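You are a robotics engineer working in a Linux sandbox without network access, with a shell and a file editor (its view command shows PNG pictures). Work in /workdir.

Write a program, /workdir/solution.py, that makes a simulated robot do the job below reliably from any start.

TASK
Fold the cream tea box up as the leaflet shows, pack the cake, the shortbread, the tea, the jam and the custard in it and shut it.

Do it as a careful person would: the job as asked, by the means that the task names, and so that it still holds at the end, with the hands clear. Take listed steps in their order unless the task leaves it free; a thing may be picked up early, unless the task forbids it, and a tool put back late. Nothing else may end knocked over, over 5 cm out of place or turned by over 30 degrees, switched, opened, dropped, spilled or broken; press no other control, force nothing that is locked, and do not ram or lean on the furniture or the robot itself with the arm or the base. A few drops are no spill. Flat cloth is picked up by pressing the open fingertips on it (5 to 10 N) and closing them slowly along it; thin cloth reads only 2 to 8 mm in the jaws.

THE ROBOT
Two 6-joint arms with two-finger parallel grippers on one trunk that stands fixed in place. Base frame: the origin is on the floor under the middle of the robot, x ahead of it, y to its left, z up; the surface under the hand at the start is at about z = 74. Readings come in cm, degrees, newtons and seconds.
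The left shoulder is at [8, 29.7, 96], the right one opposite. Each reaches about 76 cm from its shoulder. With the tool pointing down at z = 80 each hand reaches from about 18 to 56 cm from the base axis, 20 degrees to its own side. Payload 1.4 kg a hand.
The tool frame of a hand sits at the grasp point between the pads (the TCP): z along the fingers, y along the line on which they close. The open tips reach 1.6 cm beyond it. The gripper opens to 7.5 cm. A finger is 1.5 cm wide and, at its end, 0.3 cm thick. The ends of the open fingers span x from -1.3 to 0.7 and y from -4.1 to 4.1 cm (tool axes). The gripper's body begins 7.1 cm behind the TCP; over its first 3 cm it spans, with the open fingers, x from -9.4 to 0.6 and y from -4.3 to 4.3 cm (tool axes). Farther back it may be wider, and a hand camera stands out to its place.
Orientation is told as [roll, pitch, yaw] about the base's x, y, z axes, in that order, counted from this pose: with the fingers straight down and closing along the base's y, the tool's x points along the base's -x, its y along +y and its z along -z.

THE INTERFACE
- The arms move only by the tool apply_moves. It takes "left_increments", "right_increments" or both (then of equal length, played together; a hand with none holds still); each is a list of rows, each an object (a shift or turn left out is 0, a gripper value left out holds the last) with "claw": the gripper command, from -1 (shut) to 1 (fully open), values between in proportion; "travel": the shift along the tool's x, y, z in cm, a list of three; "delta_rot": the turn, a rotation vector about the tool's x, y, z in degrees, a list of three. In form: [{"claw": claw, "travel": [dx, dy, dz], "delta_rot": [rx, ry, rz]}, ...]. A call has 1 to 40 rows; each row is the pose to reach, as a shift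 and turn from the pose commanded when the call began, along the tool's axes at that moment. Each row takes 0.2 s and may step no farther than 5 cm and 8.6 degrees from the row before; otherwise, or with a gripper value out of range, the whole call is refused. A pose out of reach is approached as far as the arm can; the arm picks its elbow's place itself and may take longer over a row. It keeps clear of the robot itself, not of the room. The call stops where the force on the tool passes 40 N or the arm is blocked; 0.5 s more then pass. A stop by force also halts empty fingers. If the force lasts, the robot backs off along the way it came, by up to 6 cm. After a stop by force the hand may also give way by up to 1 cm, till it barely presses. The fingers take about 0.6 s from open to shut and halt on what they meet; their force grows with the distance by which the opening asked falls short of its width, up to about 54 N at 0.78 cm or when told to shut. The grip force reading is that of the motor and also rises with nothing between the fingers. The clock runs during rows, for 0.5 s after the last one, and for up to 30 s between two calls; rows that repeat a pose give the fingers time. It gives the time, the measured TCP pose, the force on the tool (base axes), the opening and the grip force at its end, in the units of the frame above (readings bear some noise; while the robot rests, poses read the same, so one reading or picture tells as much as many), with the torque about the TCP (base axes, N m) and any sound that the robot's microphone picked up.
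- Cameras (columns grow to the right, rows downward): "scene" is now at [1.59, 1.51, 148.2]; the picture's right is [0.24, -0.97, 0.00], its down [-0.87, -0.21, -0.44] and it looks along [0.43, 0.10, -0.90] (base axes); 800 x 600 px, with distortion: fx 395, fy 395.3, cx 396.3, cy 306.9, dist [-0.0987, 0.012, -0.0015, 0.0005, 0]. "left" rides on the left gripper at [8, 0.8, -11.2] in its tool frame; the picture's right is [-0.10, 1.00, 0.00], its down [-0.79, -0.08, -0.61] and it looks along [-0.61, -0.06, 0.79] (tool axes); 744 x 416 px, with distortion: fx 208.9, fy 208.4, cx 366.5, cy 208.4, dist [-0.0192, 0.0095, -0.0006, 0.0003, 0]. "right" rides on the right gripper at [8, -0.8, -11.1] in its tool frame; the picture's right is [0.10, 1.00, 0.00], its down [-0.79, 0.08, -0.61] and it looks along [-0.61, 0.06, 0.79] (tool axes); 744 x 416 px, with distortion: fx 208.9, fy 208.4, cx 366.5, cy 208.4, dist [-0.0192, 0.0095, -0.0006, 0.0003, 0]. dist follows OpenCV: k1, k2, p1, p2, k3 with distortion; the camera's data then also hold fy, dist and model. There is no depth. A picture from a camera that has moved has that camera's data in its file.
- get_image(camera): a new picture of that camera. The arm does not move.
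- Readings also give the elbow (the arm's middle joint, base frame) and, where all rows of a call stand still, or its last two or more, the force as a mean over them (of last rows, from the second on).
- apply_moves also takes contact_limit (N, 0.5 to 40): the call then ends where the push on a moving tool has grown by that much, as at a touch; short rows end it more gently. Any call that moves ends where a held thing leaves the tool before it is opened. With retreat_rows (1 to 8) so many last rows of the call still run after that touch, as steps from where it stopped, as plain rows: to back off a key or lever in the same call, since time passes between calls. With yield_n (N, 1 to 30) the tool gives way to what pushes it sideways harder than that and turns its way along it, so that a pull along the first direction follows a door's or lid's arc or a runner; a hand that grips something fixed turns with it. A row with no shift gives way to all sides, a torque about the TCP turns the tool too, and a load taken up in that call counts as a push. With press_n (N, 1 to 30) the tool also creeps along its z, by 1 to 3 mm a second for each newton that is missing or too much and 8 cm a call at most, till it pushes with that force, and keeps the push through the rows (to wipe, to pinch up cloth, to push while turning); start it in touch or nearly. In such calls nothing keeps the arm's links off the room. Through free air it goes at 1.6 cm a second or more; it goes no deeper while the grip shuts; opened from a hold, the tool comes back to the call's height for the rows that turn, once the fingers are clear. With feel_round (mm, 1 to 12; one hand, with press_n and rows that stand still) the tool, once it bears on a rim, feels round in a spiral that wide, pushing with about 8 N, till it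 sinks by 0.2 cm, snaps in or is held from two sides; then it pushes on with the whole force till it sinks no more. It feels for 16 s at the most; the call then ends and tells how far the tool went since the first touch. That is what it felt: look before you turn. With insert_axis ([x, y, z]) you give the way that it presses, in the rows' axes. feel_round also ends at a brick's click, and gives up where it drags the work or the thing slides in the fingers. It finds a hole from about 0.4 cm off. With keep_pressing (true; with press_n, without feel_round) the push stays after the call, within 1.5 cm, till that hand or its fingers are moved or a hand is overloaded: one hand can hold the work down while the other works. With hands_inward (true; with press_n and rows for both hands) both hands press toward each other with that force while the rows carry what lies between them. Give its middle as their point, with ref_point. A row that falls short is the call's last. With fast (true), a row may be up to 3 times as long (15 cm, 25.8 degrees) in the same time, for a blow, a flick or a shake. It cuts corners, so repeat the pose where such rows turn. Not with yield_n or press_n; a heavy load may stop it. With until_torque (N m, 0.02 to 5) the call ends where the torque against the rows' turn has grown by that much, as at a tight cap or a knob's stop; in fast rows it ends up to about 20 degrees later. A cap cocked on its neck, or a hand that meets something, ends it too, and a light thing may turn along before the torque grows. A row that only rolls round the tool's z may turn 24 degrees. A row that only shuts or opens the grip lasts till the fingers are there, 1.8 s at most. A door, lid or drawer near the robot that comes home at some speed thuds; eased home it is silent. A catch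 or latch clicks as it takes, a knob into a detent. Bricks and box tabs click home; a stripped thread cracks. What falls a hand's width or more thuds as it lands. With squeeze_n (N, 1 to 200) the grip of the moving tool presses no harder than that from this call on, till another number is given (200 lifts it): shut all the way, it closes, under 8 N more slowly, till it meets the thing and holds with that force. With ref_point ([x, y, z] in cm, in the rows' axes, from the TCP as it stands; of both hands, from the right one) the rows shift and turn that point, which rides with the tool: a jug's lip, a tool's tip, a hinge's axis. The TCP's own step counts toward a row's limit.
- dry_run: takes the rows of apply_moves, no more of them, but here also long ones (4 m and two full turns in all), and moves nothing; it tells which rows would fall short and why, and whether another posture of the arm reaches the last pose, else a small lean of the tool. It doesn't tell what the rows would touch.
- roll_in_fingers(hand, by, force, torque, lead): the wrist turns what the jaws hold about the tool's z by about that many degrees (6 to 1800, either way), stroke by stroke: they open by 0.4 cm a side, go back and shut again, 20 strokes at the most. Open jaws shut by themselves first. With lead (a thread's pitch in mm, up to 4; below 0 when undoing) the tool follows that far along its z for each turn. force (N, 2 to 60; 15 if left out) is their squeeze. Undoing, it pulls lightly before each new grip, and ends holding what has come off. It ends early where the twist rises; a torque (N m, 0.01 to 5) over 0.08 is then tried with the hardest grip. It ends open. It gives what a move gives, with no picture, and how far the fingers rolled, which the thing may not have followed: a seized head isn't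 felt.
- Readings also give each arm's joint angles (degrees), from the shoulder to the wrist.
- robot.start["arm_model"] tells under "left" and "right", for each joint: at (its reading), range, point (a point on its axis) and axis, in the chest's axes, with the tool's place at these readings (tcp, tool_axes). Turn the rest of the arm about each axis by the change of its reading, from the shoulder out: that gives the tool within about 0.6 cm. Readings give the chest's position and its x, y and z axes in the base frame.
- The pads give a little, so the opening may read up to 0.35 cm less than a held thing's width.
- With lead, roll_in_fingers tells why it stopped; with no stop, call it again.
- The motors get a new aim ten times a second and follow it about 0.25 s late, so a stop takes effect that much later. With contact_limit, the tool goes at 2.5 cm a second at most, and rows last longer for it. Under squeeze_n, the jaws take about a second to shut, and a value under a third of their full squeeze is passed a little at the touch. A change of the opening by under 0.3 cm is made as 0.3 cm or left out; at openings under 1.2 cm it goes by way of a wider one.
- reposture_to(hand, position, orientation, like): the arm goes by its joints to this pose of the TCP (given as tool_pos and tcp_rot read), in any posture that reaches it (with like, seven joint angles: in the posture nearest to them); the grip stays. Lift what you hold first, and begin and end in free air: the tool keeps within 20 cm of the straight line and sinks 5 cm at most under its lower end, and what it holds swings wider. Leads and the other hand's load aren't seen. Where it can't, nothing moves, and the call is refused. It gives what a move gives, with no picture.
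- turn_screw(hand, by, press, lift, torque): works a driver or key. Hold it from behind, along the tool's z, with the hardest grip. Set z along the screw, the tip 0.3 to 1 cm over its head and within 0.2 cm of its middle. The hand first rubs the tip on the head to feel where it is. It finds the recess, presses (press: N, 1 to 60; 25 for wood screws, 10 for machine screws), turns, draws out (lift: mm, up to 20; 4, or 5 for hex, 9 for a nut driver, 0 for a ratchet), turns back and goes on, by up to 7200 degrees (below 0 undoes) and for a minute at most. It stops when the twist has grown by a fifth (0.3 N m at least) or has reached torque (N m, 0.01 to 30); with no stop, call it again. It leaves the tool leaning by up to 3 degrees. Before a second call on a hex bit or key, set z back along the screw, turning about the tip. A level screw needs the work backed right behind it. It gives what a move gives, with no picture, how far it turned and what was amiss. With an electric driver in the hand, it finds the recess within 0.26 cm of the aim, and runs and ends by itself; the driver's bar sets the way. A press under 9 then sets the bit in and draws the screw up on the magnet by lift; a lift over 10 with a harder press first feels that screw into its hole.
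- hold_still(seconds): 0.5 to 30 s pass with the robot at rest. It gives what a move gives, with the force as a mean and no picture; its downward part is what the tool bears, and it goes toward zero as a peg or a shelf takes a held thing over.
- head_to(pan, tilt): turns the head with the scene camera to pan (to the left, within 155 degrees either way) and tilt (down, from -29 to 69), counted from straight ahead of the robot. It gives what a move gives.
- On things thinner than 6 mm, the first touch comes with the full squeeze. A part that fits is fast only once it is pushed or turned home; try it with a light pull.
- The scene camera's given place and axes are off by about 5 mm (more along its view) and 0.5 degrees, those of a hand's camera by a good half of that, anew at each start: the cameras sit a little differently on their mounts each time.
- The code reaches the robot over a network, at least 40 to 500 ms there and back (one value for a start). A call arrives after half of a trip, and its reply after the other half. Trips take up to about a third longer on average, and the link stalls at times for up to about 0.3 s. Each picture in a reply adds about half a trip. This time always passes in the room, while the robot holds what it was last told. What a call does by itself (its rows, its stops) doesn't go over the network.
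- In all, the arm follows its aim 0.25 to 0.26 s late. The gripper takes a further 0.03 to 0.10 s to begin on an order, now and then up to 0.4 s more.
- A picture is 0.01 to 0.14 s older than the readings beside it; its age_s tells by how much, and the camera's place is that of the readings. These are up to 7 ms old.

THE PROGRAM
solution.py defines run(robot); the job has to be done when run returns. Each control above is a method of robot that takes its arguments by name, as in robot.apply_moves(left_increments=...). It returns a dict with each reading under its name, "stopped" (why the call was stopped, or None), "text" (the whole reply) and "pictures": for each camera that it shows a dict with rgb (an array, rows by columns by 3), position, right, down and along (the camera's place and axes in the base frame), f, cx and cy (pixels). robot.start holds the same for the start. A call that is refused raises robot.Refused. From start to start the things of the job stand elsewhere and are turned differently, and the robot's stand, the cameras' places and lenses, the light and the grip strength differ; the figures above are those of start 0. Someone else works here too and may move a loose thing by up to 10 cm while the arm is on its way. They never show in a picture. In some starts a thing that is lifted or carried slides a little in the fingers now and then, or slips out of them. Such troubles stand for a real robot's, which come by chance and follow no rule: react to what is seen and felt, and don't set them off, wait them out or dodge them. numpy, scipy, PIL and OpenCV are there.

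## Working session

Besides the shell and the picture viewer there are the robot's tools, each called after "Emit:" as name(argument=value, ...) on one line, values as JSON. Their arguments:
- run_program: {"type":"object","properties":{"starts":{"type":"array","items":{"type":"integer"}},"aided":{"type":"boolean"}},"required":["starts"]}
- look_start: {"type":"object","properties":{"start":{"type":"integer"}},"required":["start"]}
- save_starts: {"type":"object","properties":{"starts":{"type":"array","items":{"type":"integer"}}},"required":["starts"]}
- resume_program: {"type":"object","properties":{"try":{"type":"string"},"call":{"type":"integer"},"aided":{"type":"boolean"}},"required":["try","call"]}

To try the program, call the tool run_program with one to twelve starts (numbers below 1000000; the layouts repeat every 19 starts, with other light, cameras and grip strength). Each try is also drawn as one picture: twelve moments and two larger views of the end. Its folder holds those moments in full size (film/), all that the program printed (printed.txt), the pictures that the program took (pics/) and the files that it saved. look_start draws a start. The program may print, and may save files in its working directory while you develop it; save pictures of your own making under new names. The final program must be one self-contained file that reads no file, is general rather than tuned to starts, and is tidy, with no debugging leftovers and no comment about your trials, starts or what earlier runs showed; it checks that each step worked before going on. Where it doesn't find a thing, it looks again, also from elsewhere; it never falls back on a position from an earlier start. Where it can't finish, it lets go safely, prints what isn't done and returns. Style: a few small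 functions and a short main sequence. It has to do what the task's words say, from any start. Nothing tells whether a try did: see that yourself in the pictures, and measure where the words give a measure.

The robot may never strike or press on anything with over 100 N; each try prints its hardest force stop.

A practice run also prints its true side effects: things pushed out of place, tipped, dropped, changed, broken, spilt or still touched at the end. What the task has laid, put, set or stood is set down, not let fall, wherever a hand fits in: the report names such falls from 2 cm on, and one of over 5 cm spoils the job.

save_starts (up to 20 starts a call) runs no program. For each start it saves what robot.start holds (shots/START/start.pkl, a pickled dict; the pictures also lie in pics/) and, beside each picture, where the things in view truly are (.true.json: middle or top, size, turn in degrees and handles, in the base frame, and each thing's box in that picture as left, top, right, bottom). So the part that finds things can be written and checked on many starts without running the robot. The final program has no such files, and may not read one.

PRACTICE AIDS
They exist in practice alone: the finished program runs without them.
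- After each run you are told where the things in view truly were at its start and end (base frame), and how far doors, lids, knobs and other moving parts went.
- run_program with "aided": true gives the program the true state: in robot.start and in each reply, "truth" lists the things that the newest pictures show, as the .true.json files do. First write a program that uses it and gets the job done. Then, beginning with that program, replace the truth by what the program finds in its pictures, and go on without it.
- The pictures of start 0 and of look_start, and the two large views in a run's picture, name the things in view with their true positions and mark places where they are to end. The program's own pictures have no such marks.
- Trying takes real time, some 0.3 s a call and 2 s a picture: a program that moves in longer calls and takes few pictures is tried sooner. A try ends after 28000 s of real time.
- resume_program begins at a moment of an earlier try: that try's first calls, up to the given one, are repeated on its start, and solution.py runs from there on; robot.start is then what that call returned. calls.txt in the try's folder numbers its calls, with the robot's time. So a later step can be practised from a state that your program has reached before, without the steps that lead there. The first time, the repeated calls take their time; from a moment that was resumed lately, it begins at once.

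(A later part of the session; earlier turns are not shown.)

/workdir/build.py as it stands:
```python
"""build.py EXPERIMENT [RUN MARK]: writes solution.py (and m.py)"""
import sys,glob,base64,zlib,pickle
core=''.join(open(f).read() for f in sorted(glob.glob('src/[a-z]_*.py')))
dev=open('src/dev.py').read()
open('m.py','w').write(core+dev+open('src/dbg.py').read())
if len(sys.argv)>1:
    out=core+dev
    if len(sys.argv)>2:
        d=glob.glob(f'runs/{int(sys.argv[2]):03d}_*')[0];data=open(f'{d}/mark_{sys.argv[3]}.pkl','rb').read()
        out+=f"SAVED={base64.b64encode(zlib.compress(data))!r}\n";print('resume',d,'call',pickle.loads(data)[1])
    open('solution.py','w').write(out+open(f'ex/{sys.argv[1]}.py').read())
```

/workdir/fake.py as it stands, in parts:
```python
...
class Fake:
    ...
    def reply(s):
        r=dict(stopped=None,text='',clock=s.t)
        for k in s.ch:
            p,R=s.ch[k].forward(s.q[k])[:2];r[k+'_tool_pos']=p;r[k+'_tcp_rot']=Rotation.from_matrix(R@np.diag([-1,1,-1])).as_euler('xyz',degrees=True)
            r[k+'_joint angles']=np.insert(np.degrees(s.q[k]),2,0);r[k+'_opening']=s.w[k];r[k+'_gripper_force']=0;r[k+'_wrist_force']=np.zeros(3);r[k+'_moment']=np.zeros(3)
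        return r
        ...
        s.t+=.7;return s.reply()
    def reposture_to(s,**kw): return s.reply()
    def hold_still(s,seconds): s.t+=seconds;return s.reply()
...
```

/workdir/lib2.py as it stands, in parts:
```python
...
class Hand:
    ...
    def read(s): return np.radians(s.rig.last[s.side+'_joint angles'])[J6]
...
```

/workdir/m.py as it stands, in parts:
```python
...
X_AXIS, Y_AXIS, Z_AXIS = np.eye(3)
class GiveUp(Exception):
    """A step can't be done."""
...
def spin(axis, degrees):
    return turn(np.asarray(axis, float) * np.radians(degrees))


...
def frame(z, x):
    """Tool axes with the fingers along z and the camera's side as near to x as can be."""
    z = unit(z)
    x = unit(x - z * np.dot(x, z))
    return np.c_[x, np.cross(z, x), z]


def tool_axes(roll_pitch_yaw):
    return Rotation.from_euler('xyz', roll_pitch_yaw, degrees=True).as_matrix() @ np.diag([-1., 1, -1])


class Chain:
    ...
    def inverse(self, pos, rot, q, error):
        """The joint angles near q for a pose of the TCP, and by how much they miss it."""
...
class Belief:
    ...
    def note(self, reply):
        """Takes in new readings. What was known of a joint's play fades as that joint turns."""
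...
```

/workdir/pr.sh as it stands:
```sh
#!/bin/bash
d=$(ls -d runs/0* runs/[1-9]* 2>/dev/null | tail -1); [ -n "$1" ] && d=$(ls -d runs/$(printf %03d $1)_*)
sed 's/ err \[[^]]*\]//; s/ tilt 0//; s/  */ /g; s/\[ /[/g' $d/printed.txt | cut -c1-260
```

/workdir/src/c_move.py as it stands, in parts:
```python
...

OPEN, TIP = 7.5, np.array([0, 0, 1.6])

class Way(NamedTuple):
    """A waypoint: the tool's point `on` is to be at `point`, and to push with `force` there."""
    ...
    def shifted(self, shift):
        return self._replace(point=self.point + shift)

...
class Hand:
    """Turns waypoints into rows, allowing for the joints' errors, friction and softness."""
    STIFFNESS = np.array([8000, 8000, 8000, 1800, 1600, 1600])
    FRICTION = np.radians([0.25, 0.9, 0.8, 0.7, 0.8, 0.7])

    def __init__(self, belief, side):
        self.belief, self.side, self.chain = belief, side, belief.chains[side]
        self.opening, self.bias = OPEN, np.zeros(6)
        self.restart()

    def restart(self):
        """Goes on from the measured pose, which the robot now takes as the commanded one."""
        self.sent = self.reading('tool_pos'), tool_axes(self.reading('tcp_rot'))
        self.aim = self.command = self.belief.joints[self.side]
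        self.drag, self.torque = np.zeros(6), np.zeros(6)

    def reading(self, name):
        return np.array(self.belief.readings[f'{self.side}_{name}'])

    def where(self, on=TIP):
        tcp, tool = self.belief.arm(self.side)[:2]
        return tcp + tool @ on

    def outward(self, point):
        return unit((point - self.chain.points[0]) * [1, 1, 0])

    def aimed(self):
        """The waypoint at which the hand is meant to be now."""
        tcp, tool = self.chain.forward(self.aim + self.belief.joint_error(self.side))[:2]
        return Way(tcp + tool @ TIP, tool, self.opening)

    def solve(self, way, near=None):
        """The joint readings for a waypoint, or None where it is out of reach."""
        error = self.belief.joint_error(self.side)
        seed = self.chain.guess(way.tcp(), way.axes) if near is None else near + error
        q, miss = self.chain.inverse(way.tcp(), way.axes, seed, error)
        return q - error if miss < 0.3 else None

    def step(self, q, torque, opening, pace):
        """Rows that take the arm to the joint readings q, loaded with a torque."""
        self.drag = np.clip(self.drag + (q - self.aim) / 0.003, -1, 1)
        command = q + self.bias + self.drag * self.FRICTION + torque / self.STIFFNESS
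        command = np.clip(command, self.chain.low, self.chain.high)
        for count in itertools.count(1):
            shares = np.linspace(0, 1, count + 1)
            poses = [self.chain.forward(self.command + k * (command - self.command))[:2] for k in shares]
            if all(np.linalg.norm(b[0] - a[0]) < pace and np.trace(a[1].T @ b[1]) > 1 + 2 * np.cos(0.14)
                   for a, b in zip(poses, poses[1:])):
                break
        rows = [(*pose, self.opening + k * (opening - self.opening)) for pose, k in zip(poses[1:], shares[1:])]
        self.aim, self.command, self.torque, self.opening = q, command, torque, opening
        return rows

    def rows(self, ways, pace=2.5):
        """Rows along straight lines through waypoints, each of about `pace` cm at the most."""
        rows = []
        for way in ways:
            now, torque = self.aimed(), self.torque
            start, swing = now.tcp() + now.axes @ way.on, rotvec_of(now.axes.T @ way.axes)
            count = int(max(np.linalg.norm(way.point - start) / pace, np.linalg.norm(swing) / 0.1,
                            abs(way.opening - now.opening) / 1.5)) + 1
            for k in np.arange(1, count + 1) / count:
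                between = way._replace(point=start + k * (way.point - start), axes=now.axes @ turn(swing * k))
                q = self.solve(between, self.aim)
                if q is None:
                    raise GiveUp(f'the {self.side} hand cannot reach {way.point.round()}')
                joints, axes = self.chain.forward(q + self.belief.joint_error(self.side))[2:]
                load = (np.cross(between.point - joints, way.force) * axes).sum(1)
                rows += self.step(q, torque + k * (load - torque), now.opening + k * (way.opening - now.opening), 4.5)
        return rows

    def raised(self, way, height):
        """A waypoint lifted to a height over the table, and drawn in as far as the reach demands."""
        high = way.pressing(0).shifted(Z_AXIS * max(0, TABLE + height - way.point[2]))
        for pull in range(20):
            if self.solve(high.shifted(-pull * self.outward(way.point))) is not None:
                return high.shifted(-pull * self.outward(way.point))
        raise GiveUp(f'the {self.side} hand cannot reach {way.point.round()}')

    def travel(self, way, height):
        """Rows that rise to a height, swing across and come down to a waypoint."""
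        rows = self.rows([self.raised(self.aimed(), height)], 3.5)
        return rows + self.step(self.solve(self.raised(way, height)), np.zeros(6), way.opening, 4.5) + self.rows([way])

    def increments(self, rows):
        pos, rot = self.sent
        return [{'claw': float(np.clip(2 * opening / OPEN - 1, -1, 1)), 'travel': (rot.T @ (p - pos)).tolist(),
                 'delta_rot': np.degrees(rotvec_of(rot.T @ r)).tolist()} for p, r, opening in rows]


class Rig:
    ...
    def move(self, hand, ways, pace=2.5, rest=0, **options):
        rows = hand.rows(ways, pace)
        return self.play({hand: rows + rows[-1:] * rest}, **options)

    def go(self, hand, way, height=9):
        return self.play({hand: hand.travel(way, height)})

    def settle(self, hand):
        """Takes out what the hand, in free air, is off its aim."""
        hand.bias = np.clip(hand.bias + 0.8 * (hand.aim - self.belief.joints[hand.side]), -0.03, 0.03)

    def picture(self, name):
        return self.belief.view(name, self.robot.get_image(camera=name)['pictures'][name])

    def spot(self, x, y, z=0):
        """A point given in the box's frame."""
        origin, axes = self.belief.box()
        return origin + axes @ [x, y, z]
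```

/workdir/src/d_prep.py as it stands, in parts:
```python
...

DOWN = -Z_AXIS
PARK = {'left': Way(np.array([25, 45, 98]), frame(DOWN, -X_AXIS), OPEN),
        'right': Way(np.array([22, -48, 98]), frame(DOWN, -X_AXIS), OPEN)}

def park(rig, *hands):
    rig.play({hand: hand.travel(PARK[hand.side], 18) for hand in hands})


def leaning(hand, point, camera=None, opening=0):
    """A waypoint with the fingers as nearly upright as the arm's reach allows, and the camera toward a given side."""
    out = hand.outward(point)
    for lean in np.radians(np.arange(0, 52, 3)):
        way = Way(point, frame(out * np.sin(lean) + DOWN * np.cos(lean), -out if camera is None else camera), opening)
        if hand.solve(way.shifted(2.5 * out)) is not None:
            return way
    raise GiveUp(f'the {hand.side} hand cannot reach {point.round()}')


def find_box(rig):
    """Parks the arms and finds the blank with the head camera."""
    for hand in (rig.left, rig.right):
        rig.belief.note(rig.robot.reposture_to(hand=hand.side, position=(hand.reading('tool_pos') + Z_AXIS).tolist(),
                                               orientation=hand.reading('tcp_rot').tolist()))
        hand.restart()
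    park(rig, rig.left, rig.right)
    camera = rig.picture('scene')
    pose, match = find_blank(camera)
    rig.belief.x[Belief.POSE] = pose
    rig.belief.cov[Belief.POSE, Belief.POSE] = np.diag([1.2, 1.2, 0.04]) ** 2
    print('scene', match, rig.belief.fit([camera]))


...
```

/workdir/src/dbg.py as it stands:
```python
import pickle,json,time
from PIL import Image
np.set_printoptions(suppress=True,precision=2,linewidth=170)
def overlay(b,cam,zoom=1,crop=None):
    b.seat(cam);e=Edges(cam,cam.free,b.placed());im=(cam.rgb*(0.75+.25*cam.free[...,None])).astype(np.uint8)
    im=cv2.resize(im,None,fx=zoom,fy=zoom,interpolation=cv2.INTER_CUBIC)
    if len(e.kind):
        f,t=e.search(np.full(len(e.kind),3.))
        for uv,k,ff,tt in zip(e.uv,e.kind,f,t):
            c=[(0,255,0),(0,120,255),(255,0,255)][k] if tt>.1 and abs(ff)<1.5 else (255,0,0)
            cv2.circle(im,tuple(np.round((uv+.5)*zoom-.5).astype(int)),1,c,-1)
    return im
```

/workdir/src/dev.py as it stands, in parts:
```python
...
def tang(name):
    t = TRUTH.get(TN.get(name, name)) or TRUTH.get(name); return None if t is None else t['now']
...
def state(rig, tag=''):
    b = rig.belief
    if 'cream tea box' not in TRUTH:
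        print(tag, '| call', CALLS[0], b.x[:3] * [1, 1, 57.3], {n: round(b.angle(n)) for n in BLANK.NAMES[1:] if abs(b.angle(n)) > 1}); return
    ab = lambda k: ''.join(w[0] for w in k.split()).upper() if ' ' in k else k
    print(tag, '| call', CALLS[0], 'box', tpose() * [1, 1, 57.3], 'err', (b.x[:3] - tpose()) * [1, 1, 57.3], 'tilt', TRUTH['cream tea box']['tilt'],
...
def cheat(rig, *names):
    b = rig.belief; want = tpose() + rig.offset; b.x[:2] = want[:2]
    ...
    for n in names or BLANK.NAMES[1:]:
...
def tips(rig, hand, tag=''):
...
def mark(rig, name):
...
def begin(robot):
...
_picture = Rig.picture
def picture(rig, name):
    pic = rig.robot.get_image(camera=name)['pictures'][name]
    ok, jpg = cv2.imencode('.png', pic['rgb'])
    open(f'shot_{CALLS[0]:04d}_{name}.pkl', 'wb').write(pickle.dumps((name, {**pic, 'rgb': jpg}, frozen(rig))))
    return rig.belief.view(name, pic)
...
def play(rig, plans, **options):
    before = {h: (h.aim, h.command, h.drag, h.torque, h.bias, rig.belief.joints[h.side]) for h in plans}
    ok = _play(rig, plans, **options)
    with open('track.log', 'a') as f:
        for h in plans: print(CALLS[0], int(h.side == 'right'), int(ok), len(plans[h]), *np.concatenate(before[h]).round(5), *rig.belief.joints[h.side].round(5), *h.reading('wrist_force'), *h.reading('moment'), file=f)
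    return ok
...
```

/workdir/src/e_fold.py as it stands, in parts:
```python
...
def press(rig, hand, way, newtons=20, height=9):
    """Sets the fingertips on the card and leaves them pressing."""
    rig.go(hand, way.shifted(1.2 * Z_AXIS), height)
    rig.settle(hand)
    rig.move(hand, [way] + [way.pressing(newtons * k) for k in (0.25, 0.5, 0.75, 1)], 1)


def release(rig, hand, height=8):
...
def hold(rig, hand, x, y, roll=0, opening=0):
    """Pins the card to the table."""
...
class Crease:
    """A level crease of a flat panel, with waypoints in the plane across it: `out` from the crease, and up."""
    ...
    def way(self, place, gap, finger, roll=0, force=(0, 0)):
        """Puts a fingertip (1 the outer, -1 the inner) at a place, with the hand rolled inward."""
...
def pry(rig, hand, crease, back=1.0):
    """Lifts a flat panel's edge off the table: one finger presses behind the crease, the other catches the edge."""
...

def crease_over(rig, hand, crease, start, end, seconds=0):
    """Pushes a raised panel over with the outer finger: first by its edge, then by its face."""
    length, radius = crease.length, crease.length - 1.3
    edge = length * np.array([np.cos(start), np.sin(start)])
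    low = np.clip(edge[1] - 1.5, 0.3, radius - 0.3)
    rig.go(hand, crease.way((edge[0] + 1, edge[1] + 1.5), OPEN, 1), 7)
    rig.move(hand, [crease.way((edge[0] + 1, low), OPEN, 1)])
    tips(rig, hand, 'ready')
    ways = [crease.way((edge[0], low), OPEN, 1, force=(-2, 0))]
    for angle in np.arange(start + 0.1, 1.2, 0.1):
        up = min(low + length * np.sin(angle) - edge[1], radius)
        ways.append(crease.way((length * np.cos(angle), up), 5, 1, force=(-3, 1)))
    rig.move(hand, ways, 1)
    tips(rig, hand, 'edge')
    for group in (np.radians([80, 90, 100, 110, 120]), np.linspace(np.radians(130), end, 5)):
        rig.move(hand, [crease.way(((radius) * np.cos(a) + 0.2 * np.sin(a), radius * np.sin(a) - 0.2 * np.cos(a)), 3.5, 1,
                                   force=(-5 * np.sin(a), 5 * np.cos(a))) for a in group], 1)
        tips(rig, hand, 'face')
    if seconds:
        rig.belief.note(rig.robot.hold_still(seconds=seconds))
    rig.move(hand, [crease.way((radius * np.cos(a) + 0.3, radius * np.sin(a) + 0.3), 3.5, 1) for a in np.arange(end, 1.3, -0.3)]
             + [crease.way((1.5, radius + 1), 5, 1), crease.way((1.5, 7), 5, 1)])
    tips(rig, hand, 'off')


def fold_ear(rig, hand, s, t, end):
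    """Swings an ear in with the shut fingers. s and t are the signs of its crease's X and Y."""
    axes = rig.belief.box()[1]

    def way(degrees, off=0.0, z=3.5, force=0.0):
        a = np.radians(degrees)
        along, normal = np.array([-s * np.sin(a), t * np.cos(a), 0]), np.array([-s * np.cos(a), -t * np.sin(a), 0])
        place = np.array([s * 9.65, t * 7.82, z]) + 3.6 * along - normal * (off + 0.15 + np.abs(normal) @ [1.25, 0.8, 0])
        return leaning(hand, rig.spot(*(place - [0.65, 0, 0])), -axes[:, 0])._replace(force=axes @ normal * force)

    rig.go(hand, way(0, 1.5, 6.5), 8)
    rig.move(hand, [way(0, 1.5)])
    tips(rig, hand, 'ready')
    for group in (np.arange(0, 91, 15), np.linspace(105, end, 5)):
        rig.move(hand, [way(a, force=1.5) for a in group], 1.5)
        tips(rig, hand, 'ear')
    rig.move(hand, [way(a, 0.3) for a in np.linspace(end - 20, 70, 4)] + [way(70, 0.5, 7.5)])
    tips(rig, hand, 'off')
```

```bash
cd /workdir && python3 - <<'EOF'
s=open('src/c_move.py').read()
s=s.replace("FRICTION = np.radians([0.25, 0.9, 0.8, 0.7, 0.8, 0.7])","FRICTION = np.radians([0.28, 1.05, 0.75, 0.7, 0.65, 0.62])")
s=s.replace("self.opening, self.bias = OPEN, np.zeros(6)","self.opening, self.sag, self.trim = OPEN, np.zeros(6), np.zeros(6)")
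s=s.replace("command = q + self.bias + self.drag","command = q + self.sag + self.trim + self.drag")
s=s.replace('''        """Rows that rise to a height, swing across and come down to a waypoint."""
''','''        """Rows that rise to a height, swing across and come down to a waypoint."""
        self.trim = np.zeros(6)
''')
s=s.replace('''    def increments(self, rows):''','''    def correct(self):
        """Lets the next rows take out what the hand is off its aim. Returns by how many cm it is off."""
        off, joints = np.linalg.norm(self.aimed().point - self.where()), self.belief.joints[self.side]
        error = self.aim - joints
        self.trim = np.clip(self.trim + error * np.where(error * self.drag > 0, 0.9, 0.4), -0.03, 0.03)
        self.aim = joints
        return off

    def increments(self, rows):''')
a=s.index("    def go(self");b=s.index("    def picture")
s=s[:a]+'''    def go(self, hand, way, height=9):
        """Travels through free air, and learns there how far the joints sag."""
        self.play({hand: hand.travel(way, height)})
        hand.sag += 0.25 * np.clip(hand.aim - self.belief.joints[hand.side], -0.02, 0.02)

    def settle(self, hand, way, within=0.25):
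        """Brings the hand to a waypoint nearby, correcting until it is there."""
        for _ in range(4):
            if np.linalg.norm(way.point - hand.where(way.on)) < within:
                break
            hand.correct()
            self.move(hand, [way], 1)

    def trace(self, hand, ways, each=2, pace=1.5):
        """Follows waypoints closely, correcting after every few."""
        for first in range(0, len(ways), each):
            hand.correct()
            self.move(hand, ways[first:first + each], pace)

'''+s[b:]
open('src/c_move.py','w').write(s)
s=open('src/d_prep.py').read()
a=s.index("    for hand in (rig.left, rig.right):\n        rig.belief.note");b=s.index("    park(rig, rig.left, rig.right)")
s=s[:a]+"    for hand in (rig.left, rig.right):\n        resync(rig, hand)\n"+s[b:]
s=s.replace('''def park(rig''','''def resync(rig, hand):
    """Gives a hand in free air a pose outright, so that the rows count from a pose that is known."""
    position, orientation = hand.reading('tool_pos') + Z_AXIS, hand.reading('tcp_rot')
    rig.belief.note(rig.robot.reposture_to(hand=hand.side, position=position.tolist(), orientation=orientation.tolist()))
    hand.restart()
    hand.sent = position, tool_axes(orientation)


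def park(rig''')
open('src/d_prep.py','w').write(s)
s=open('src/e_fold.py').read()
s=s.replace("""    rig.settle(hand)
""","""    rig.settle(hand, way.shifted(1.2 * Z_AXIS))
""")
a=s.index("def crease_over");b=s.index("def fold_ear")
s=s[:a]+'''def crease_over(rig, hand, crease, start, end, seconds=0):
    """Pushes a raised panel over with the outer finger: first by its edge, then by its face."""
    length, radius = crease.length, crease.length - 1.4
    edge = length * np.array([np.cos(start), np.sin(start)])
    low = np.clip(edge[1] - 1.8, 0.2, radius)
    above = crease.way((edge[0] + 1.2, edge[1] + 1), OPEN, 1)
    rig.go(hand, above, 7)
    rig.settle(hand, above)
    rig.trace(hand, [crease.way((edge[0] + 1.2, low), OPEN, 1)])
    tips(rig, hand, 'ready')
    ways = [crease.way((edge[0], low), OPEN, 1), crease.way((edge[0], low), OPEN, 1, force=(-4, 0))]
    for angle in np.arange(start + 0.15, 1.3, 0.15):
        ways.append(crease.way((length * np.cos(angle), min(low + length * np.sin(angle) - edge[1], radius)), 5, 1, force=(-4, 2)))
    rig.move(hand, ways, 0.7)
    tips(rig, hand, 'edge')

    def face(a, off=0.2, push=4):
        normal = np.array([np.sin(a), -np.cos(a)])
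        return crease.way(radius * np.array([np.cos(a), np.sin(a)]) + off * normal, 3, 1, force=-push * normal)

    rig.trace(hand, [face(a, push=3) for a in np.radians([90, 100, 110])], 1)
    tips(rig, hand, 'face')
    rig.trace(hand, [face(a) for a in np.linspace(np.radians(122), end, 6)])
    tips(rig, hand, 'face')
    if seconds:
        rig.belief.note(rig.robot.hold_still(seconds=seconds))
    rig.move(hand, [face(a, 0.4, 0) for a in np.linspace(end, 1.6, 5)] + [crease.way((1.5, radius + 1), 3, 1), crease.way((1.5, 7), 3, 1)])
    tips(rig, hand, 'off')


'''+s[b:]
s=s.replace("""    rig.move(hand, [way(0, 1.5)])
""","""    rig.settle(hand, way(0, 1.5, 6.5))
    rig.trace(hand, [way(0, 1.5)])
""").replace("rig.move(hand, [way(a, force=1.5) for a in group], 1.5)","rig.trace(hand, [way(a, force=1.5) for a in group], 3)")
s+='''

def roll_front(rig, hand):
    """Scoops the front up, rolls it over the ears and pinches it till its tabs click."""
    crease = Crease(rig, 'front', (0, 0), -X_AXIS)
    above = crease.way((12.5, 2), OPEN, 1, -0.6)
    rig.go(hand, above, 8)
    rig.settle(hand, above)
    rig.trace(hand, [crease.way((12.5, 0.1), OPEN, 1, -0.6, (0, -2))])
    tips(rig, hand, 'ready')
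    rig.move(hand, [crease.way((9.5, 0.1), OPEN, 1, -0.6, (0, -2))], 1)
    tips(rig, hand, 'under')
    for group in ((15, 30, 45), (60, 75, 90)):
        rig.trace(hand, [crease.way(9.0 * np.array([np.cos(a), np.sin(a)]), OPEN * (1 - a / 1.58), 1, -0.6 + 0.2 * a) for a in np.radians(group)], 3)
        tips(rig, hand, 'up')
    rig.trace(hand, [crease.way((-1.5, 8.8), 0, 1, -0.2), crease.way((-3, 8.0), 0, 1, -0.1), crease.way((-3.8, 7.0), 0, 1, 0)], 3)
    tips(rig, hand, 'over')
    rig.trace(hand, [crease.way((-3.8, 7.0), 6, -1, 0.1)])
    tips(rig, hand, 'open')
    for a in np.radians([0, 20, 40, 55, 70]):
        place = np.array([-0.7 - 3.4 * np.cos(a), 5.6 - 3.4 * np.sin(a)])
        rig.trace(hand, [crease.way(place, 0.9 - 0.7 * a / 1.2 - place[0], -1, 0, (0, -1))])
        tips(rig, hand, 'down')
    rig.move(hand, [crease.way((-0.35, 2.2), 0.5, 0)], 1, 3, squeeze_n=25)
    tips(rig, hand, 'pinch')
'''
open('src/e_fold.py','w').write(s)
s=open('src/dev.py').read()
s=s.replace("h.torque, h.bias,","h.torque, h.sag + h.trim,")
open('src/dev.py','w').write(s)
EOF
cat > ex/e6.py <<'EOF'
def run(robot):
    rig = begin(robot); L, R = rig.left, rig.right
    for h in (L, R):
        h.sag, h.trim = np.zeros(6), np.zeros(6); resync(rig, h)
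    for name in ('left side', 'right side'):
        pry(rig, R, Crease(rig, name, (0, -2), -Y_AXIS)); cheat(rig); state(rig, name)
    pry(rig, R, Crease(rig, 'inner', (0, 0), -X_AXIS), 1.6); cheat(rig); state(rig, 'inner')
    rig.go(R, leaning(R, rig.spot(0, -12, 8), -Y_AXIS, OPEN), 8)
    mark(rig, 'pried')
    hold(rig, L, -2.5, 11, -20)
    for name in ('left side', 'right side'):
        crease_over(rig, R, Crease(rig, name, (0, -4.5), -Y_AXIS), np.radians(max(15, tang(name))), np.radians(172)); cheat(rig)
    mark(rig, 'sides')
    for s in (1, -1):
        fold_ear(rig, R, s, -1, 155); cheat(rig)
    release(rig, L, 9)
    rig.go(L, leaning(L, rig.spot(0, 16, 9), -X_AXIS), 9)
    hold(rig, R, -2.5, -4.5, 18)
    for s in (1, -1):
        fold_ear(rig, L, s, 1, 155); cheat(rig)
    mark(rig, 'ears')
    roll_front(rig, L)
    mark(rig, 'pinch')
EOF
python3 build.py e6 17 cal && python3 t6.py e6 17 cal | tail -28
```

```text
resume runs/017_start9 call 27
offset [0.58 0.77 0.  ]
shut       clear (99, '') margin 18 j 4 
rolled     clear (99, '') margin 58 j 6 
shut       clear (99, '') margin 19 j 4 
rolled     clear (99, '') margin 58 j 6 
shut       clear (np.float64(3.7), 'right.r1-beam') margin 52 j 3 
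rolled     clear (np.float64(3.5), 'right.r1-beam') margin 12 j 4 
shut       clear (np.float64(4.4), 'right.r1-beam') margin 52 j 3 
rolled     clear (np.float64(3.6), 'right.r1-beam') margin 12 j 4 Traceback (most recent call last):
  File "/workdir/t6.py", line 20, in <module>
    t=time.time();m.run(f);print('robot s',f.t,'cpu',time.time()-t)
                  ~~~~~^^^
  File "<string>", line 7, in run
  File "/workdir/m.py", line 797, in pry
    press(rig, hand, astride.pressing(0), height=7)
    ~~~~~^^^^^^^^^^^^^^^^^^^^^^^^^^^^^^^^^^^^^^^^^^
  File "/workdir/m.py", line 756, in press
    rig.go(hand, way.shifted(1.2 * Z_AXIS), height)
    ~~~~~~^^^^^^^^^^^^^^^^^^^^^^^^^^^^^^^^^^^^^^^^^
  File "/workdir/m.py", line 676, in go
    self.play({hand: hand.travel(way, height)})
                     ~~~~~~~~~~~^^^^^^^^^^^^^
  File "/workdir/m.py", line 630, in travel
    return rows + self.step(self.solve(self.raised(way, height)), np.zeros(6), way.opening, 4.5) + self.rows([way])
                                                                                                   ~~~~~~~~~^^^^^^^
  File "/workdir/m.py", line 612, in rows
    raise GiveUp(f'the {self.side} hand cannot reach {way.point.round()}')
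m.GiveUp: the right hand cannot reach [41.  6. 75.]
```

```bash
cd /workdir && sed -i "s/Crease(rig, 'inner', (0, 0), -X_AXIS), 1.6/Crease(rig, 'inner', (-2.3, 0), -X_AXIS), 1.3/" ex/e6.py && python3 - <<'EOF'
s=open('fake.py').read()
s=s.replace("def reposture_to(s,**kw): return s.reply()","def reposture_to(s,hand,position,orientation):\n        s.cmd[hand]=np.array(position),tool_axes(orientation);s.q[hand]=s.ch[hand].inverse(*s.cmd[hand],s.q[hand],0)[0];return s.reply()")
open('fake.py','w').write(s)
EOF
python3 build.py e6 17 cal && python3 t6.py e6 17 cal | tail -48 | sed 's/np.float64//' | awk '{printf "%s | ", $0; if (NR%2==0) print ""}'
```

```text
resume runs/017_start9 call 27
offset [0.58 0.77 0.  ] | shut       clear (99, '') margin 18 j 4  | 
rolled     clear (99, '') margin 58 j 6  | shut       clear (99, '') margin 19 j 4  | 
rolled     clear (99, '') margin 58 j 6  | shut       clear ((4.0), 'right.r1-beam') margin 52 j 3  | 
rolled     clear ((3.5), 'right.r1-beam') margin 12 j 4  | shut       clear ((4.3), 'right.r1-beam') margin 52 j 3  | 
rolled     clear ((3.5), 'right.r1-beam') margin 12 j 4  | shut       clear ((4.3), 'right.r1-beam') margin 17 j 4  | 
rolled     clear (99, '') margin 60 j 5  | shut       clear (99, '') margin 17 j 4  | 
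rolled     clear (99, '') margin 60 j 5  | pried      clear (99, '') margin 0 j 1  | 
ready      clear ((3.6), 'L.body-R.r1') margin 25 j 4  | edge       clear ((3.6), 'L.body-R.body') margin 27 j 4  | 
face       clear ((4.0), 'L.body-R.r1') margin 31 j 4  | face       clear ((3.2), 'L.body-R.body') margin 40 j 4  | 
off        clear ((3.3), 'L.body-R.body') margin 21 j 4  | ready      clear ((1.6), 'L.j4-R.j5') margin 48 j 3  | 
edge       clear ((3.0), 'L.body-R.r2') margin 50 j 4  | face       clear ((3.4), 'L.body-R.r2') margin 48 j 4  | 
face       clear ((3.1), 'L.body-R.body') margin 51 j 4  | off        clear ((3.4), 'L.body-R.body') margin 43 j 4  | 
sides      clear (99, '') margin 0 j 1  | ready      clear ((3.6), 'L.j4-R.j5') margin 20 j 4  | 
ear        clear ((13.4), 'L.body-R.body') margin 33 j 4  | ear        clear ((10.2), 'L.body-R.body') margin 30 j 4  | 
off        clear ((12.1), 'L.body-R.body') margin 26 j 4  | ready      clear ((15.8), 'L.body-R.r1') margin 40 j 3  | 
ear        clear ((12.2), 'L.j5-R.j5') margin 49 j 4  | ear        clear ((9.0), 'L.j5-R.j5') margin 48 j 4  | 
off        clear ((10.3), 'L.j5-R.j5') margin 42 j 4  | ready      clear ((9.7), 'L.body-R.body') margin 41 j 4  | 
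ear        clear ((7.0), 'L.body-R.body') margin 32 j 4  | ear        clear ((4.5), 'L.body-R.body') margin 39 j 4  | 
off        clear ((6.2), 'L.body-R.body') margin 26 j 4  | ready      clear ((6.3), 'L.j5-R.j4') margin 47 j 4  | 
ear        clear ((4.3), 'L.j5-R.j4') margin 37 j 4  | ear        clear ((1.0), 'L.j5-R.j4') margin 33 j 4  | 
off        clear ((2.6), 'L.j5-R.j4') margin 33 j 4  | ears       clear (99, '') margin 0 j 1  | 
ready      clear ((6.9), 'L.j5-R.j4') margin 55 j 5  | under      clear ((13.2), 'L.f2-R.body') margin 56 j 5  | 
up         clear ((12.2), 'L.f2-R.body') margin 48 j 4  | up         clear ((9.2), 'L.body-R.j5') margin 34 j 4  | Traceback (most recent call last):
  File "/workdir/t6.py", line 20, in <module>
    t=time.time();m.run(f);print('robot s',f.t,'cpu',time.time()-t)
                  ~~~~~^^^
  File "<string>", line 22, in run
  File "/workdir/m.py", line 878, in roll_front
    rig.trace(hand, [crease.way((-1.5, 8.8), 0, 1, -0.2), crease.way((-3, 8.0), 0, 1, -0.1), crease.way((-3.8, 7.0), 0, 1, 0)], 3)
    ~~~~~~~~~^^^^^^^^^^^^^^^^^^^^^^^^^^^^^^^^^^^^^^^^^^^^^^^^^^^^^^^^^^^^^^^^^^^^^^^^^^^^^^^^^^^^^^^^^^^^^^^^^^^^^^^^^^^^^^^^^^^^^
  File "/workdir/m.py", line 691, in trace
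    self.move(hand, ways[first:first + each], pace)
    ~~~~~~~~~^^^^^^^^^^^^^^^^^^^^^^^^^^^^^^^^^^^^^^
  File "/workdir/m.py", line 671, in move
    rows = hand.rows(ways, pace)
  File "/workdir/m.py", line 612, in rows
    raise GiveUp(f'the {self.side} hand cannot reach {way.point.round()}')
m.GiveUp: the left hand cannot reach [40. -6. 81.]
```

```bash
cd /workdir && python3 - <<'EOF'
s=open('src/c_move.py').read()
s=s.replace('''    def step(self, q, torque''','''    def leaned(self, way):
        """A waypoint with the fingers leaning away from the shoulder by as much as the arm's reach demands."""
        out = self.outward(way.point)
        for lean in np.arange(0, 56, 2):
            leaning = way._replace(axes=spin(np.cross(DOWN, out), lean) @ way.axes)
            if self.solve(leaning.shifted(1.5 * out)) is not None:
                return leaning
        raise GiveUp(f'the {self.side} hand cannot reach {way.point.round()}')

    def step(self, q, torque''')
s=s.replace("        for way in ways:\n            now, torque","        for way in map(self.leaned, ways):\n            now, torque")
s=s.replace("            if self.solve(high.shifted(-pull * self.outward(way.point))) is not None:","            if self.solve(high.shifted((1.5 - pull) * self.outward(way.point))) is not None:")
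s=s.replace("        self.trim = np.zeros(6)\n        rows = self.rows([self.raised","        self.trim, way = np.zeros(6), self.leaned(way)\n        rows = self.rows([self.raised")
s=s.replace("OPEN, TIP = 7.5, np.array([0, 0, 1.6])","OPEN, TIP, DOWN = 7.5, np.array([0, 0, 1.6]), -Z_AXIS")
open('src/c_move.py','w').write(s)
s=open('src/d_prep.py').read()
s=s.replace("DOWN = -Z_AXIS\n","")
a=s.index("    out = hand.outward(point)\n");b=s.index("def find_box")
s=s[:a]+"    return hand.leaned(Way(point, frame(DOWN, -hand.outward(point) if camera is None else camera), opening))\n\n\n"+s[b:]
open('src/d_prep.py','w').write(s)
EOF
python3 build.py e6 17 cal && python3 t6.py e6 17 cal | tail -14 | sed 's/np.float64//' | awk '{printf "%s | ", $0; if (NR%2==0) print ""}'
```

```text
resume runs/017_start9 call 27
ready      clear ((6.9), 'L.j5-R.j4') margin 55 j 5  | under      clear ((13.2), 'L.f2-R.body') margin 56 j 5  | 
up         clear ((12.2), 'L.f2-R.body') margin 48 j 4  | up         clear ((9.2), 'L.body-R.j5') margin 34 j 4  | 
over       clear ((1.5), 'L.j5-R.j4') margin 19 j 4  | open       clear ((2.3), 'L.j5-R.j4') margin 16 j 4  | 
down       clear ((2.2), 'L.r2-R.body') margin 16 j 4  | down       clear ((2.6), 'L.r2-R.body') margin 18 j 4  | 
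down       clear ((2.5), 'L.r2-R.body') margin 21 j 4  | down       clear ((3.5), 'L.r2-R.body') margin 22 j 4  | 
down       clear ((3.6), 'L.j5-R.j5') margin 24 j 4  | pinch      clear ((4.3), 'L.j5-R.j5') margin 25 j 4  | 
pinch      clear (99, '') margin 0 j 1  | robot s 246.89999999999665 cpu 5.6981096267700195 | 
```

```bash
cd /workdir && sed -i "s/hold(rig, R, -2.5, -4.5, 18)/hold(rig, R, -2.5, -4.5, 27)/" ex/e6.py && python3 build.py e6 17 cal
```

```text
resume runs/017_start9 call 27
```

Emit:
resume_program(try="runs/017_start9", call=27, aided=true)

```text
start 9: the program ran to its end; ended at 268 s after 132 calls; force stops 0; side effects: teabox is still touched; picture: runs/026_start9/film.png
truly, at the start (base frame, cm): cream tea box middle [39.3, -10.7, 74.1], turned 177.0 degrees; cake middle [24.3, 31.7, 75.2], turned 40.0 degrees; cream tea box inside top [39.3, -10.8, 74.3], turned 177.0 degrees; shortbread middle [30.7, 14.3, 75.0], turned -126.0 degrees; tea middle [47.9, 35.7, 74.9], turned -82.0 degrees; jam middle [53.3, 17.2, 75.0], turned -121.0 degrees; custard middle [43.6, 19.3, 75.2], turned 138.0 degrees; cream tea box right front ear middle [27.6, 0.7, 74.1], turned to -0.0 degrees (shut 90.0, open 0.0); cream tea box right side middle [27.0, -10.0, 74.1], turned to 0.0 degrees (shut 90.0, open 0.0); cream tea box front wall middle [39.9, 0.1, 74.1], turned to -0.0 degrees (shut 90.0, open 0.0); cream tea box wall top middle [40.1, 3.1, 74.1], turned to -0.0 degrees (shut 90.0, open 0.0); cream tea box right back ear middle [26.4, -20.7, 74.1], turned to 0.0 degrees (shut 90.0, open 0.0); cream tea box inner wall middle [40.2, 6.1, 74.1], turned to -0.0 degrees (shut 90.0, open 0.0); cream tea box back wall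 middle [38.7, -21.5, 74.1], turned to -0.0 degrees (shut 90.0, open 0.0); cream tea box left front ear middle [52.2, -0.6, 74.1], turned to -0.0 degrees (shut 90.0, open 0.0); cream tea box left side middle [51.6, -11.4, 74.1], turned to 0.0 degrees (shut 90.0, open 0.0)
truly, at the end (base frame, cm): cream tea box middle [38.1, -10.7, 74.1], turned 177.0 degrees; cake middle [24.3, 31.7, 75.2], turned 40.0 degrees; cream tea box inside top [38.1, -10.9, 74.3], turned 177.0 degrees; shortbread middle [30.7, 14.3, 75.0], turned -126.0 degrees; tea middle [47.9, 35.7, 74.9], turned -82.0 degrees; custard middle [43.6, 19.3, 75.2], turned 138.0 degrees; cream tea box front wall middle [38.7, 0.1, 74.2], turned to 0.5 degrees (shut 90.0, open 0.0); cream tea box back wall middle [37.5, -21.5, 74.2], turned to 0.1 degrees (shut 90.0, open 0.0); cream tea box wall top middle [38.9, 3.1, 74.4], turned to 27.5 degrees (shut 90.0, open 0.0); cream tea box inner wall middle [39.0, 5.7, 75.7], turned to -0.9 degrees (shut 90.0, open 0.0); cream tea box right side middle [27.8, -10.1, 76.7], turned to 75.4 degrees (shut 90.0, open 0.0); cream tea box right back ear middle [27.2, -20.8, 76.7], turned to -1.0 degrees (shut 90.0, open 0.0); cream tea box left front ear middle [49.0, -0.5, 76.7], turned to 0.4 degrees (shut 90.0, open 0.0); cream tea box right front ear middle [28.5, 0.6, 76.7], turned to 1.2 degrees (shut 90.0, open 0.0); cream tea box left side middle [48.5, -11.3, 76.7], turned to 74.6 degrees (shut 90.0, open 0.0); cream tea box left back ear middle [47.9, -22.0, 76.7], turned to -1.2 degrees (shut 90.0, open 0.0)
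truly, parts that move: cream tea box right front ear turns from 90 (shut) to 0 (open) degrees: -0 at the start, -7.4 to 15.5 on the way, 1.2 at the end; cream tea box right side turns from 90 (shut) to 0 (open) degrees: 0 at the start, 0 to 141.2 on the way, 75.4 at the end; cream tea box front wall turns from 90 (shut) to 0 (open) degrees: -0 at the start, -6.4 to 2.2 on the way, 0.5 at the end; cream tea box wall top turns from 90 (shut) to 0 (open) degrees: -0 at the start, -0 to 50.2 on the way, 27.5 at the end; cream tea box right back ear turns from 90 (shut) to 0 (open) degrees: 0 at the start, -7.2 to 11.2 on the way, -1 at the end; cream tea box inner wall turns from 90 (shut) to 0 (open) degrees: -0 at the start, -1.3 to 14.5 on the way, -0.9 at the end; cream tea box back wall turns from 90 (shut) to 0 (open) degrees: -0 at the start, -4 to 2.3 on the way, 0.1 at the end; cream tea box left front ear turns from 90 (shut) to 0 (open) degrees: -0 at the start, -3.2 to 13.5 on the way, 0.4 at the end
 -10.6  -3. ] err [0.58 0.77 0.  ] tilt 0 top:12/12 inner:-1/-1 LS:75/75 LBE:-1/-1 RS:76/76 RFE:1/1
up l aim [-0.   12.81  7.32] tips [-0.01 15.26  5.3 ] [ 0.01 11.75  6.81] F [ 0.58  2.33 -5.9 ] w 3.82 1.4  | call 150 box [ 38.1 -10.6  -3. ] err [0.58 0.77 0.  ] tilt 2 front:2/-0 top:50/12 inner:13/-1 back:2/0 LS:75/75 LBE:-1/-1 RS:76/76 RFE:1/1
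up l aim [-0.    8.13  9.16] tips [-0.16  6.86 10.89] F [-7.13  4.13 -0.2 ] w 0.0 39.5  | call 151 box [ 38.1 -10.7  -3. ] err [0.58 0.87 0.  ] tilt 0 top:28/12 inner:-1/-1 LS:75/75 LBE:-1/-1 RS:75/76 RFE:1/1
over l aim [-0.    4.35  7.15] tips [-0.31  3.73  7.28] F [-8.89  7.14 -0.5 ] w 0.0 39.8  | call 152 box [ 38.1 -10.7  -3. ] err [0.58 0.87 0.  ] tilt 0 top:28/12 inner:-1/-1 LS:75/75 LBE:-1/-1 RS:75/76 RFE:1/1
open l aim [-0.01  7.34  7.38] tips [-0.36 10.49  7.5 ] [-0.37  4.52  6.89] F [ 2.75 -4.66 -1.8 ] w 6.0 0.1  | call 153 box [ 38.1 -10.7  -3. ] err [0.58 0.87 0.  ] tilt 0 top:28/12 inner:-1/-1 LS:75/75 LBE:-1/-1 RS:75/76 RFE:1/1
down l aim [-0.    6.55  5.75] tips [-0.35  9.99  4.95] [-0.33  5.01  4.75] F [ 7.1  -5.64 -1.3 ] w 4.99 0.1  | call 154 box [ 38.1 -10.7  -3. ] err [0.58 0.87 0.  ] tilt 0 top:28/12 inner:-1/-1 LS:75/75 LBE:-1/-1 RS:75/76 RFE:1/1
down l aim [-0.    6.55  4.59] tips [0.15 8.69 4.51] [0.14 4.09 4.57] F [ 7.96 -6.59 -2.  ] w 4.6 0.0  | call 155 box [ 38.1 -10.7  -3. ] err [0.58 0.87 0.  ] tilt 0 top:28/12 inner:-1/-1 LS:75/75 LBE:-1/-1 RS:75/76 RFE:1/1
down l aim [-0.    6.74  3.56] tips [0.41 8.23 3.95] [0.41 4.43 4.  ] F [ 1.08 -1.55  1.9 ] w 3.8 0.1  | call 156 box [ 38.1 -10.7  -3. ] err [0.58 0.87 0.  ] tilt 0 top:28/12 inner:-1/-1 LS:75/75 LBE:-1/-1 RS:75/76 RFE:1/1
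down l aim [-0.    6.99  2.96] tips [-0.13  8.37  3.06] [-0.13  5.38  3.06] F [-0.13 -1.31  1.4 ] w 2.99 0.0  | call 157 box [ 38.1 -10.7  -3. ] err [0.58 0.87 0.  ] tilt 0 top:28/12 inner:-1/-1 LS:75/75 LBE:-1/-1 RS:75/76 RFE:1/1
down l aim [-0.    7.31  2.56] tips [0.01 8.46 2.47] [0.01 6.46 2.46] F [ 4.81 -3.85 -1.  ] w 2.0 0.0  | call 158 box [ 38.1 -10.7  -3. ] err [0.58 0.87 0.  ] tilt 0 top:28/12 inner:-1/-1 LS:75/75 LBE:-1/-1 RS:75/76 RFE:1/1
pinch l aim [-0.    7.8   2.35] tips [-0.07  8.58  2.1 ] [-0.07  7.48  2.1 ] F [ 2.77 -3.16 -2.2 ] w 1.1 0.0  | call 159 box [ 38.1 -10.7  -3. ] err [0.58 0.87 0.  ] tilt 0 top:28/12 inner:-1/-1 LS:75/75 LBE:-1/-1 RS:75/76 RFE:1/1
=== MARK pinch | call 159 box [ 38.1 -10.7  -3. ] err [0.58 0.87 0.  ] tilt 0 top:28/12 inner:-1/-1 LS:75/75 LBE:-1/-1 RS:75/76 RFE:1/1
```

```bash
cd /workdir && ./pr.sh | sed -n '17,47p' | sed 's/top:12\/12 inner:-1\/-1//' | cut -c1-200
```

```text
=== MARK pried | call 66 box [38.3 -10.5 -3. ] top:14/14 inner:-1/-1 LS:25/25 RS:23/23
ready r aim [11.93 -4.5 0.58] tips [8.16 -4.53 0.39] [15.66 -4.55 0.37] F [0.6 -0.07 1.7 ] w 7.5 0.1 | call 73 box [38.3 -10.5 -3. ] top:14/14 inner:-1/-1 LS:25/25 RS:23/23
edge r aim [9.16 -4.5 3.27] tips [7.12 -4.73 2.75] [12.18 -4.74 2.83] F [9.93 1.62 -1.5 ] w 5.06 1.6 | call 74 box [38.1 -10.5 -3. ] tilt 2 front:2/-0 top:14/14 inner:-1/-1 back:-1/-0 LS:59/25 RS:23/2
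face r aim [7. -4.5 3.9] tips [5.86 -4.84 3.8 ] [8.85 -4.85 3.83] F [9.92 -0.08 -2.1 ] w 2.99 1.8 | call 77 box [37.8 -10.6 -4. ] tilt 2 front:2/-0 top:14/14 inner:-1/-1 back:-2/-0 LS:92/25 RS:23/23
face r aim [4.3 -4.5 0.89] tips [3.44 -4.33 2.17] [6.41 -4.33 2.26] F [4.1 -1.79 9.8 ] w 2.97 1.0 | call 80 box [37.8 -10.6 -4. ] top:14/14 inner:-1/-1 LS:137/25 LFE:-3/0 LBE:-3/0 RS:23/23
off r aim [9.65 -4.5 7.15] tips [7.29 -3.32 7.55] [10.23 -3.28 7.49] F [-0.35 0.88 -2.2 ] w 2.94 0.1 | call 81 box [37.8 -10.6 -4. ] top:14/14 inner:-1/-1 LS:73/25 RS:23/23
ready r aim [-12.01 -4.5 0.39] tips [-16.15 -4.96 0.45] [-8.65 -4.96 0.37] F [-0.29 -0.12 2. ] w 7.5 0.1 | call 87 box [37.8 -10.6 -4. ] top:14/14 inner:-1/-1 LS:73/73 RS:23/23
edge r aim [-8.6 -4.5 3.47] tips [-11.18 -4.25 3.67] [-6.17 -4.22 3.67] F [-7.09 -1.8 -0.7 ] w 5.01 1.7 | call 88 box [38.1 -10.6 -3. ] tilt 1 front:1/0 top:14/14 inner:-1/-1 back:-2/-0 LS:73/73 RS:68
face r aim [-7. -4.5 3.9] tips [-8.9 -4.47 3.87] [-5.84 -4.47 3.84] F [-7.76 -0.84 1.5 ] w 3.06 1.7 | call 91 box [38.2 -10.6 -3. ] top:14/14 inner:-1/-1 LS:73/73 RS:93/23
face r aim [-4.3 -4.5 0.89] tips [-6.02 -4.46 2.36] [-2.96 -4.46 2.34] F [-7.01 1.31 19. ] w 3.06 1.9 | call 94 box [38.2 -10.6 -3. ] top:14/14 inner:-1/-1 LS:73/73 RS:141/23 RFE:-7/1 RBE:-7/0
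off r aim [-9.65 -4.5 7.15] tips [-10.49 -4.44 6.83] [-7.48 -4.45 6.89] F [1.2 -0.02 -2.1 ] w 3.01 0.0 | call 95 box [38.2 -10.6 -3. ] top:14/14 inner:-1/-1 LS:73/73 RS:75/23
=== MARK sides | call 95 box [38.2 -10.6 -3. ] top:14/14 inner:-1/-1 LS:73/73 RS:75/75
ready r aim [11.9 -11.42 3.5 ] tips [12.38 -11.21 4.39] F [1.73 -0.51 3.5 ] w 0.0 35.8 | call 98 box [38.2 -10.6 -3. ] top:14/14 inner:-1/-1 LS:65/73 LBE:-1/-1 RS:75/75
ear r aim [5.4 -8.77 3.5 ] tips [5.78 -10.34 3.65] F [4.17 -6.89 7.2 ] w 0.0 35.9 | call 101 box [38.2 -10.6 -3. ] tilt 1 top:14/14 inner:-1/-1 back:-2/-0 lid:2/0 LS:134/73 LFE:-1/-1 LBE:3/-1 RS:75/75
ear r aim [6.01 -5.24 3.5 ] tips [5.68 -4.52 2.98] F [-7.16 -2.78 0.5 ] w 0.0 35.7 | call 103 box [38.2 -10.6 -3. ] top:14/14 inner:-1/-1 lid:2/0 LS:75/73 LFE:-1/-1 LBE:1/-1 RS:75/75
off r aim [6.24 -10.77 7.5 ] tips [5.65 -10.23 6.7 ] F [-0.25 0.89 -0.9 ] w 0.0 36.2 | call 104 box [38.2 -10.6 -3. ] top:14/14 inner:-1/-1 lid:2/0 LS:75/73 LFE:-1/-1 LBE:1/-1 RS:75/75
ready r aim [-13.2 -11.42 3.5 ] tips [-13.67 -11.57 3.43] F [0.54 1.13 2.3 ] w 0.0 36.3 | call 109 box [38.2 -10.6 -3. ] top:14/14 inner:-1/-1 lid:2/2 LS:75/75 LFE:-1/-1 LBE:1/1 RS:75/75
ear r aim [-6.7 -8.77 3.5 ] tips [-7.57 -8.44 3.75] F [-4.8 -2.05 2.4 ] w 0.0 36.0 | call 112 box [38.2 -10.6 -3. ] top:14/14 inner:-1/-1 back:-1/-1 lid:2/2 LS:75/75 LFE:-1/-1 LBE:1/1 RS:126/75 RBE:2/
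ear r aim [-7.31 -5.24 3.5 ] tips [-7.52 -4.36 3.64] F [1.59 0.28 -1. ] w 0.0 36.4 | call 114 box [38.2 -10.6 -3. ] top:14/14 inner:-1/-1 lid:2/2 LS:75/75 LFE:-1/-1 LBE:1/1 RS:128/75 RFE:-1/-1
off r aim [-7.54 -10.77 7.5 ] tips [-5.59 -9.41 7.9 ] F [-0.89 -0.25 -1.8 ] w 0.0 36.0 | call 115 box [38.2 -10.6 -3. ] top:14/14 inner:-1/-1 lid:-0/2 LS:75/75 LFE:-1/-1 LBE:1/1 RS:76/75 RFE:-1/-1
ready l aim [11.9 11.42 3.5 ] tips [11.74 11.49 3.17] F [-8.21 3.88 0.7 ] w 0.0 39.8 | call 128 box [38.2 -10.6 -3. ] top:14/14 inner:-1/-1 LS:75/75 LFE:1/-1 LBE:1/1 RS:76/76 RFE:-1/-1
ear l aim [5.4 8.77 3.5 ] tips [7.65 8.83 4.13] F [0.03 7.01 1.4 ] w 0.0 39.6 | call 131 box [38.1 -10.6 -3. ] tilt 1 front:-4/-0 top:14/14 inner:-1/-1 back:1/0 LS:112/75 LFE:14/-1 LBE:1/1 RS:76/76 RF
ear l aim [6.01 5.24 3.5 ] tips [8.03 7.33 3.44] F [11.65 1.21 3.4 ] w 0.0 39.3 | call 133 box [38.1 -10.6 -3. ] tilt 2 front:-6/-0 top:12/14 inner:-1/-1 back:2/0 LS:119/75 LFE:13/-1 LBE:-1/1 RS:76/76
off l aim [6.24 10.77 7.5 ] tips [5.15 10.13 6.18] F [-0.04 0.7 -2. ] w 0.0 39.2 | call 134 box [38.1 -10.6 -3. ] top:12/14 inner:-1/-1 LS:76/75 LFE:0/-1 LBE:-1/1 RS:76/76 RFE:-1/-1
ready l aim [-13.2 11.42 3.5 ] tips [-13.42 11.55 3.6 ] F [-1.07 -0.66 1.8 ] w 0.0 39.5 | call 138 box [38.1 -10.6 -3. ]  LS:75/76 LBE:-1/-1 RS:76/76 RFE:-1/-1
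ear l aim [-6.7 8.77 3.5 ] tips [-8.5 11.16 3.68] F [-8.64 10.06 3.6 ] w 0.0 38.8 | call 141 box [38.1 -10.6 -3. ] tilt 2 front:-6/0  back:2/0 LS:75/76 LBE:-1/-1 RS:116/76 RFE:16/-1
ear l aim [-7.31 5.24 3.5 ] tips [-8.44 3.82 3.81] F [-4.93 6.15 1.8 ] w 0.0 39.6 | call 143 box [38.1 -10.6 -3. ]  LS:75/76 LBE:-1/-1 RS:122/76 RFE:-0/-1
off l aim [-7.54 10.77 7.5 ] tips [-6.82 8.76 7.36] F [-0.41 -1.82 -1.9 ] w 0.0 38.9 | call 144 box [38.1 -10.6 -3. ]  LS:75/76 LBE:-1/-1 RS:76/76 RFE:1/-1
=== MARK ears | call 144 box [38.1 -10.6 -3. ]  LS:75/75 LBE:-1/-1 RS:76/76 RFE:1/1
ready l aim [-0. 17.55 2.37] tips [-0.51 20.78 -0.26] [-0.44 14.59 3.89] F [0.37 0.62 1.6 ] w 7.45 0.1 | call 148 box [38.1 -10.6 -3. ]  LS:75/75 LBE:-1/-1 RS:76/76 RFE:1/1
under l aim [-0. 14.55 2.37] tips [0.09 18.42 -0.17] [0.12 12.16 3.9 ] F [-3.85 2.8 2.5 ] w 7.47 0.5 | call 149 box [38.1 -10.6 -3. ]  LS:75/75 LBE:-1/-1 RS:76/76 RFE:1/1
```

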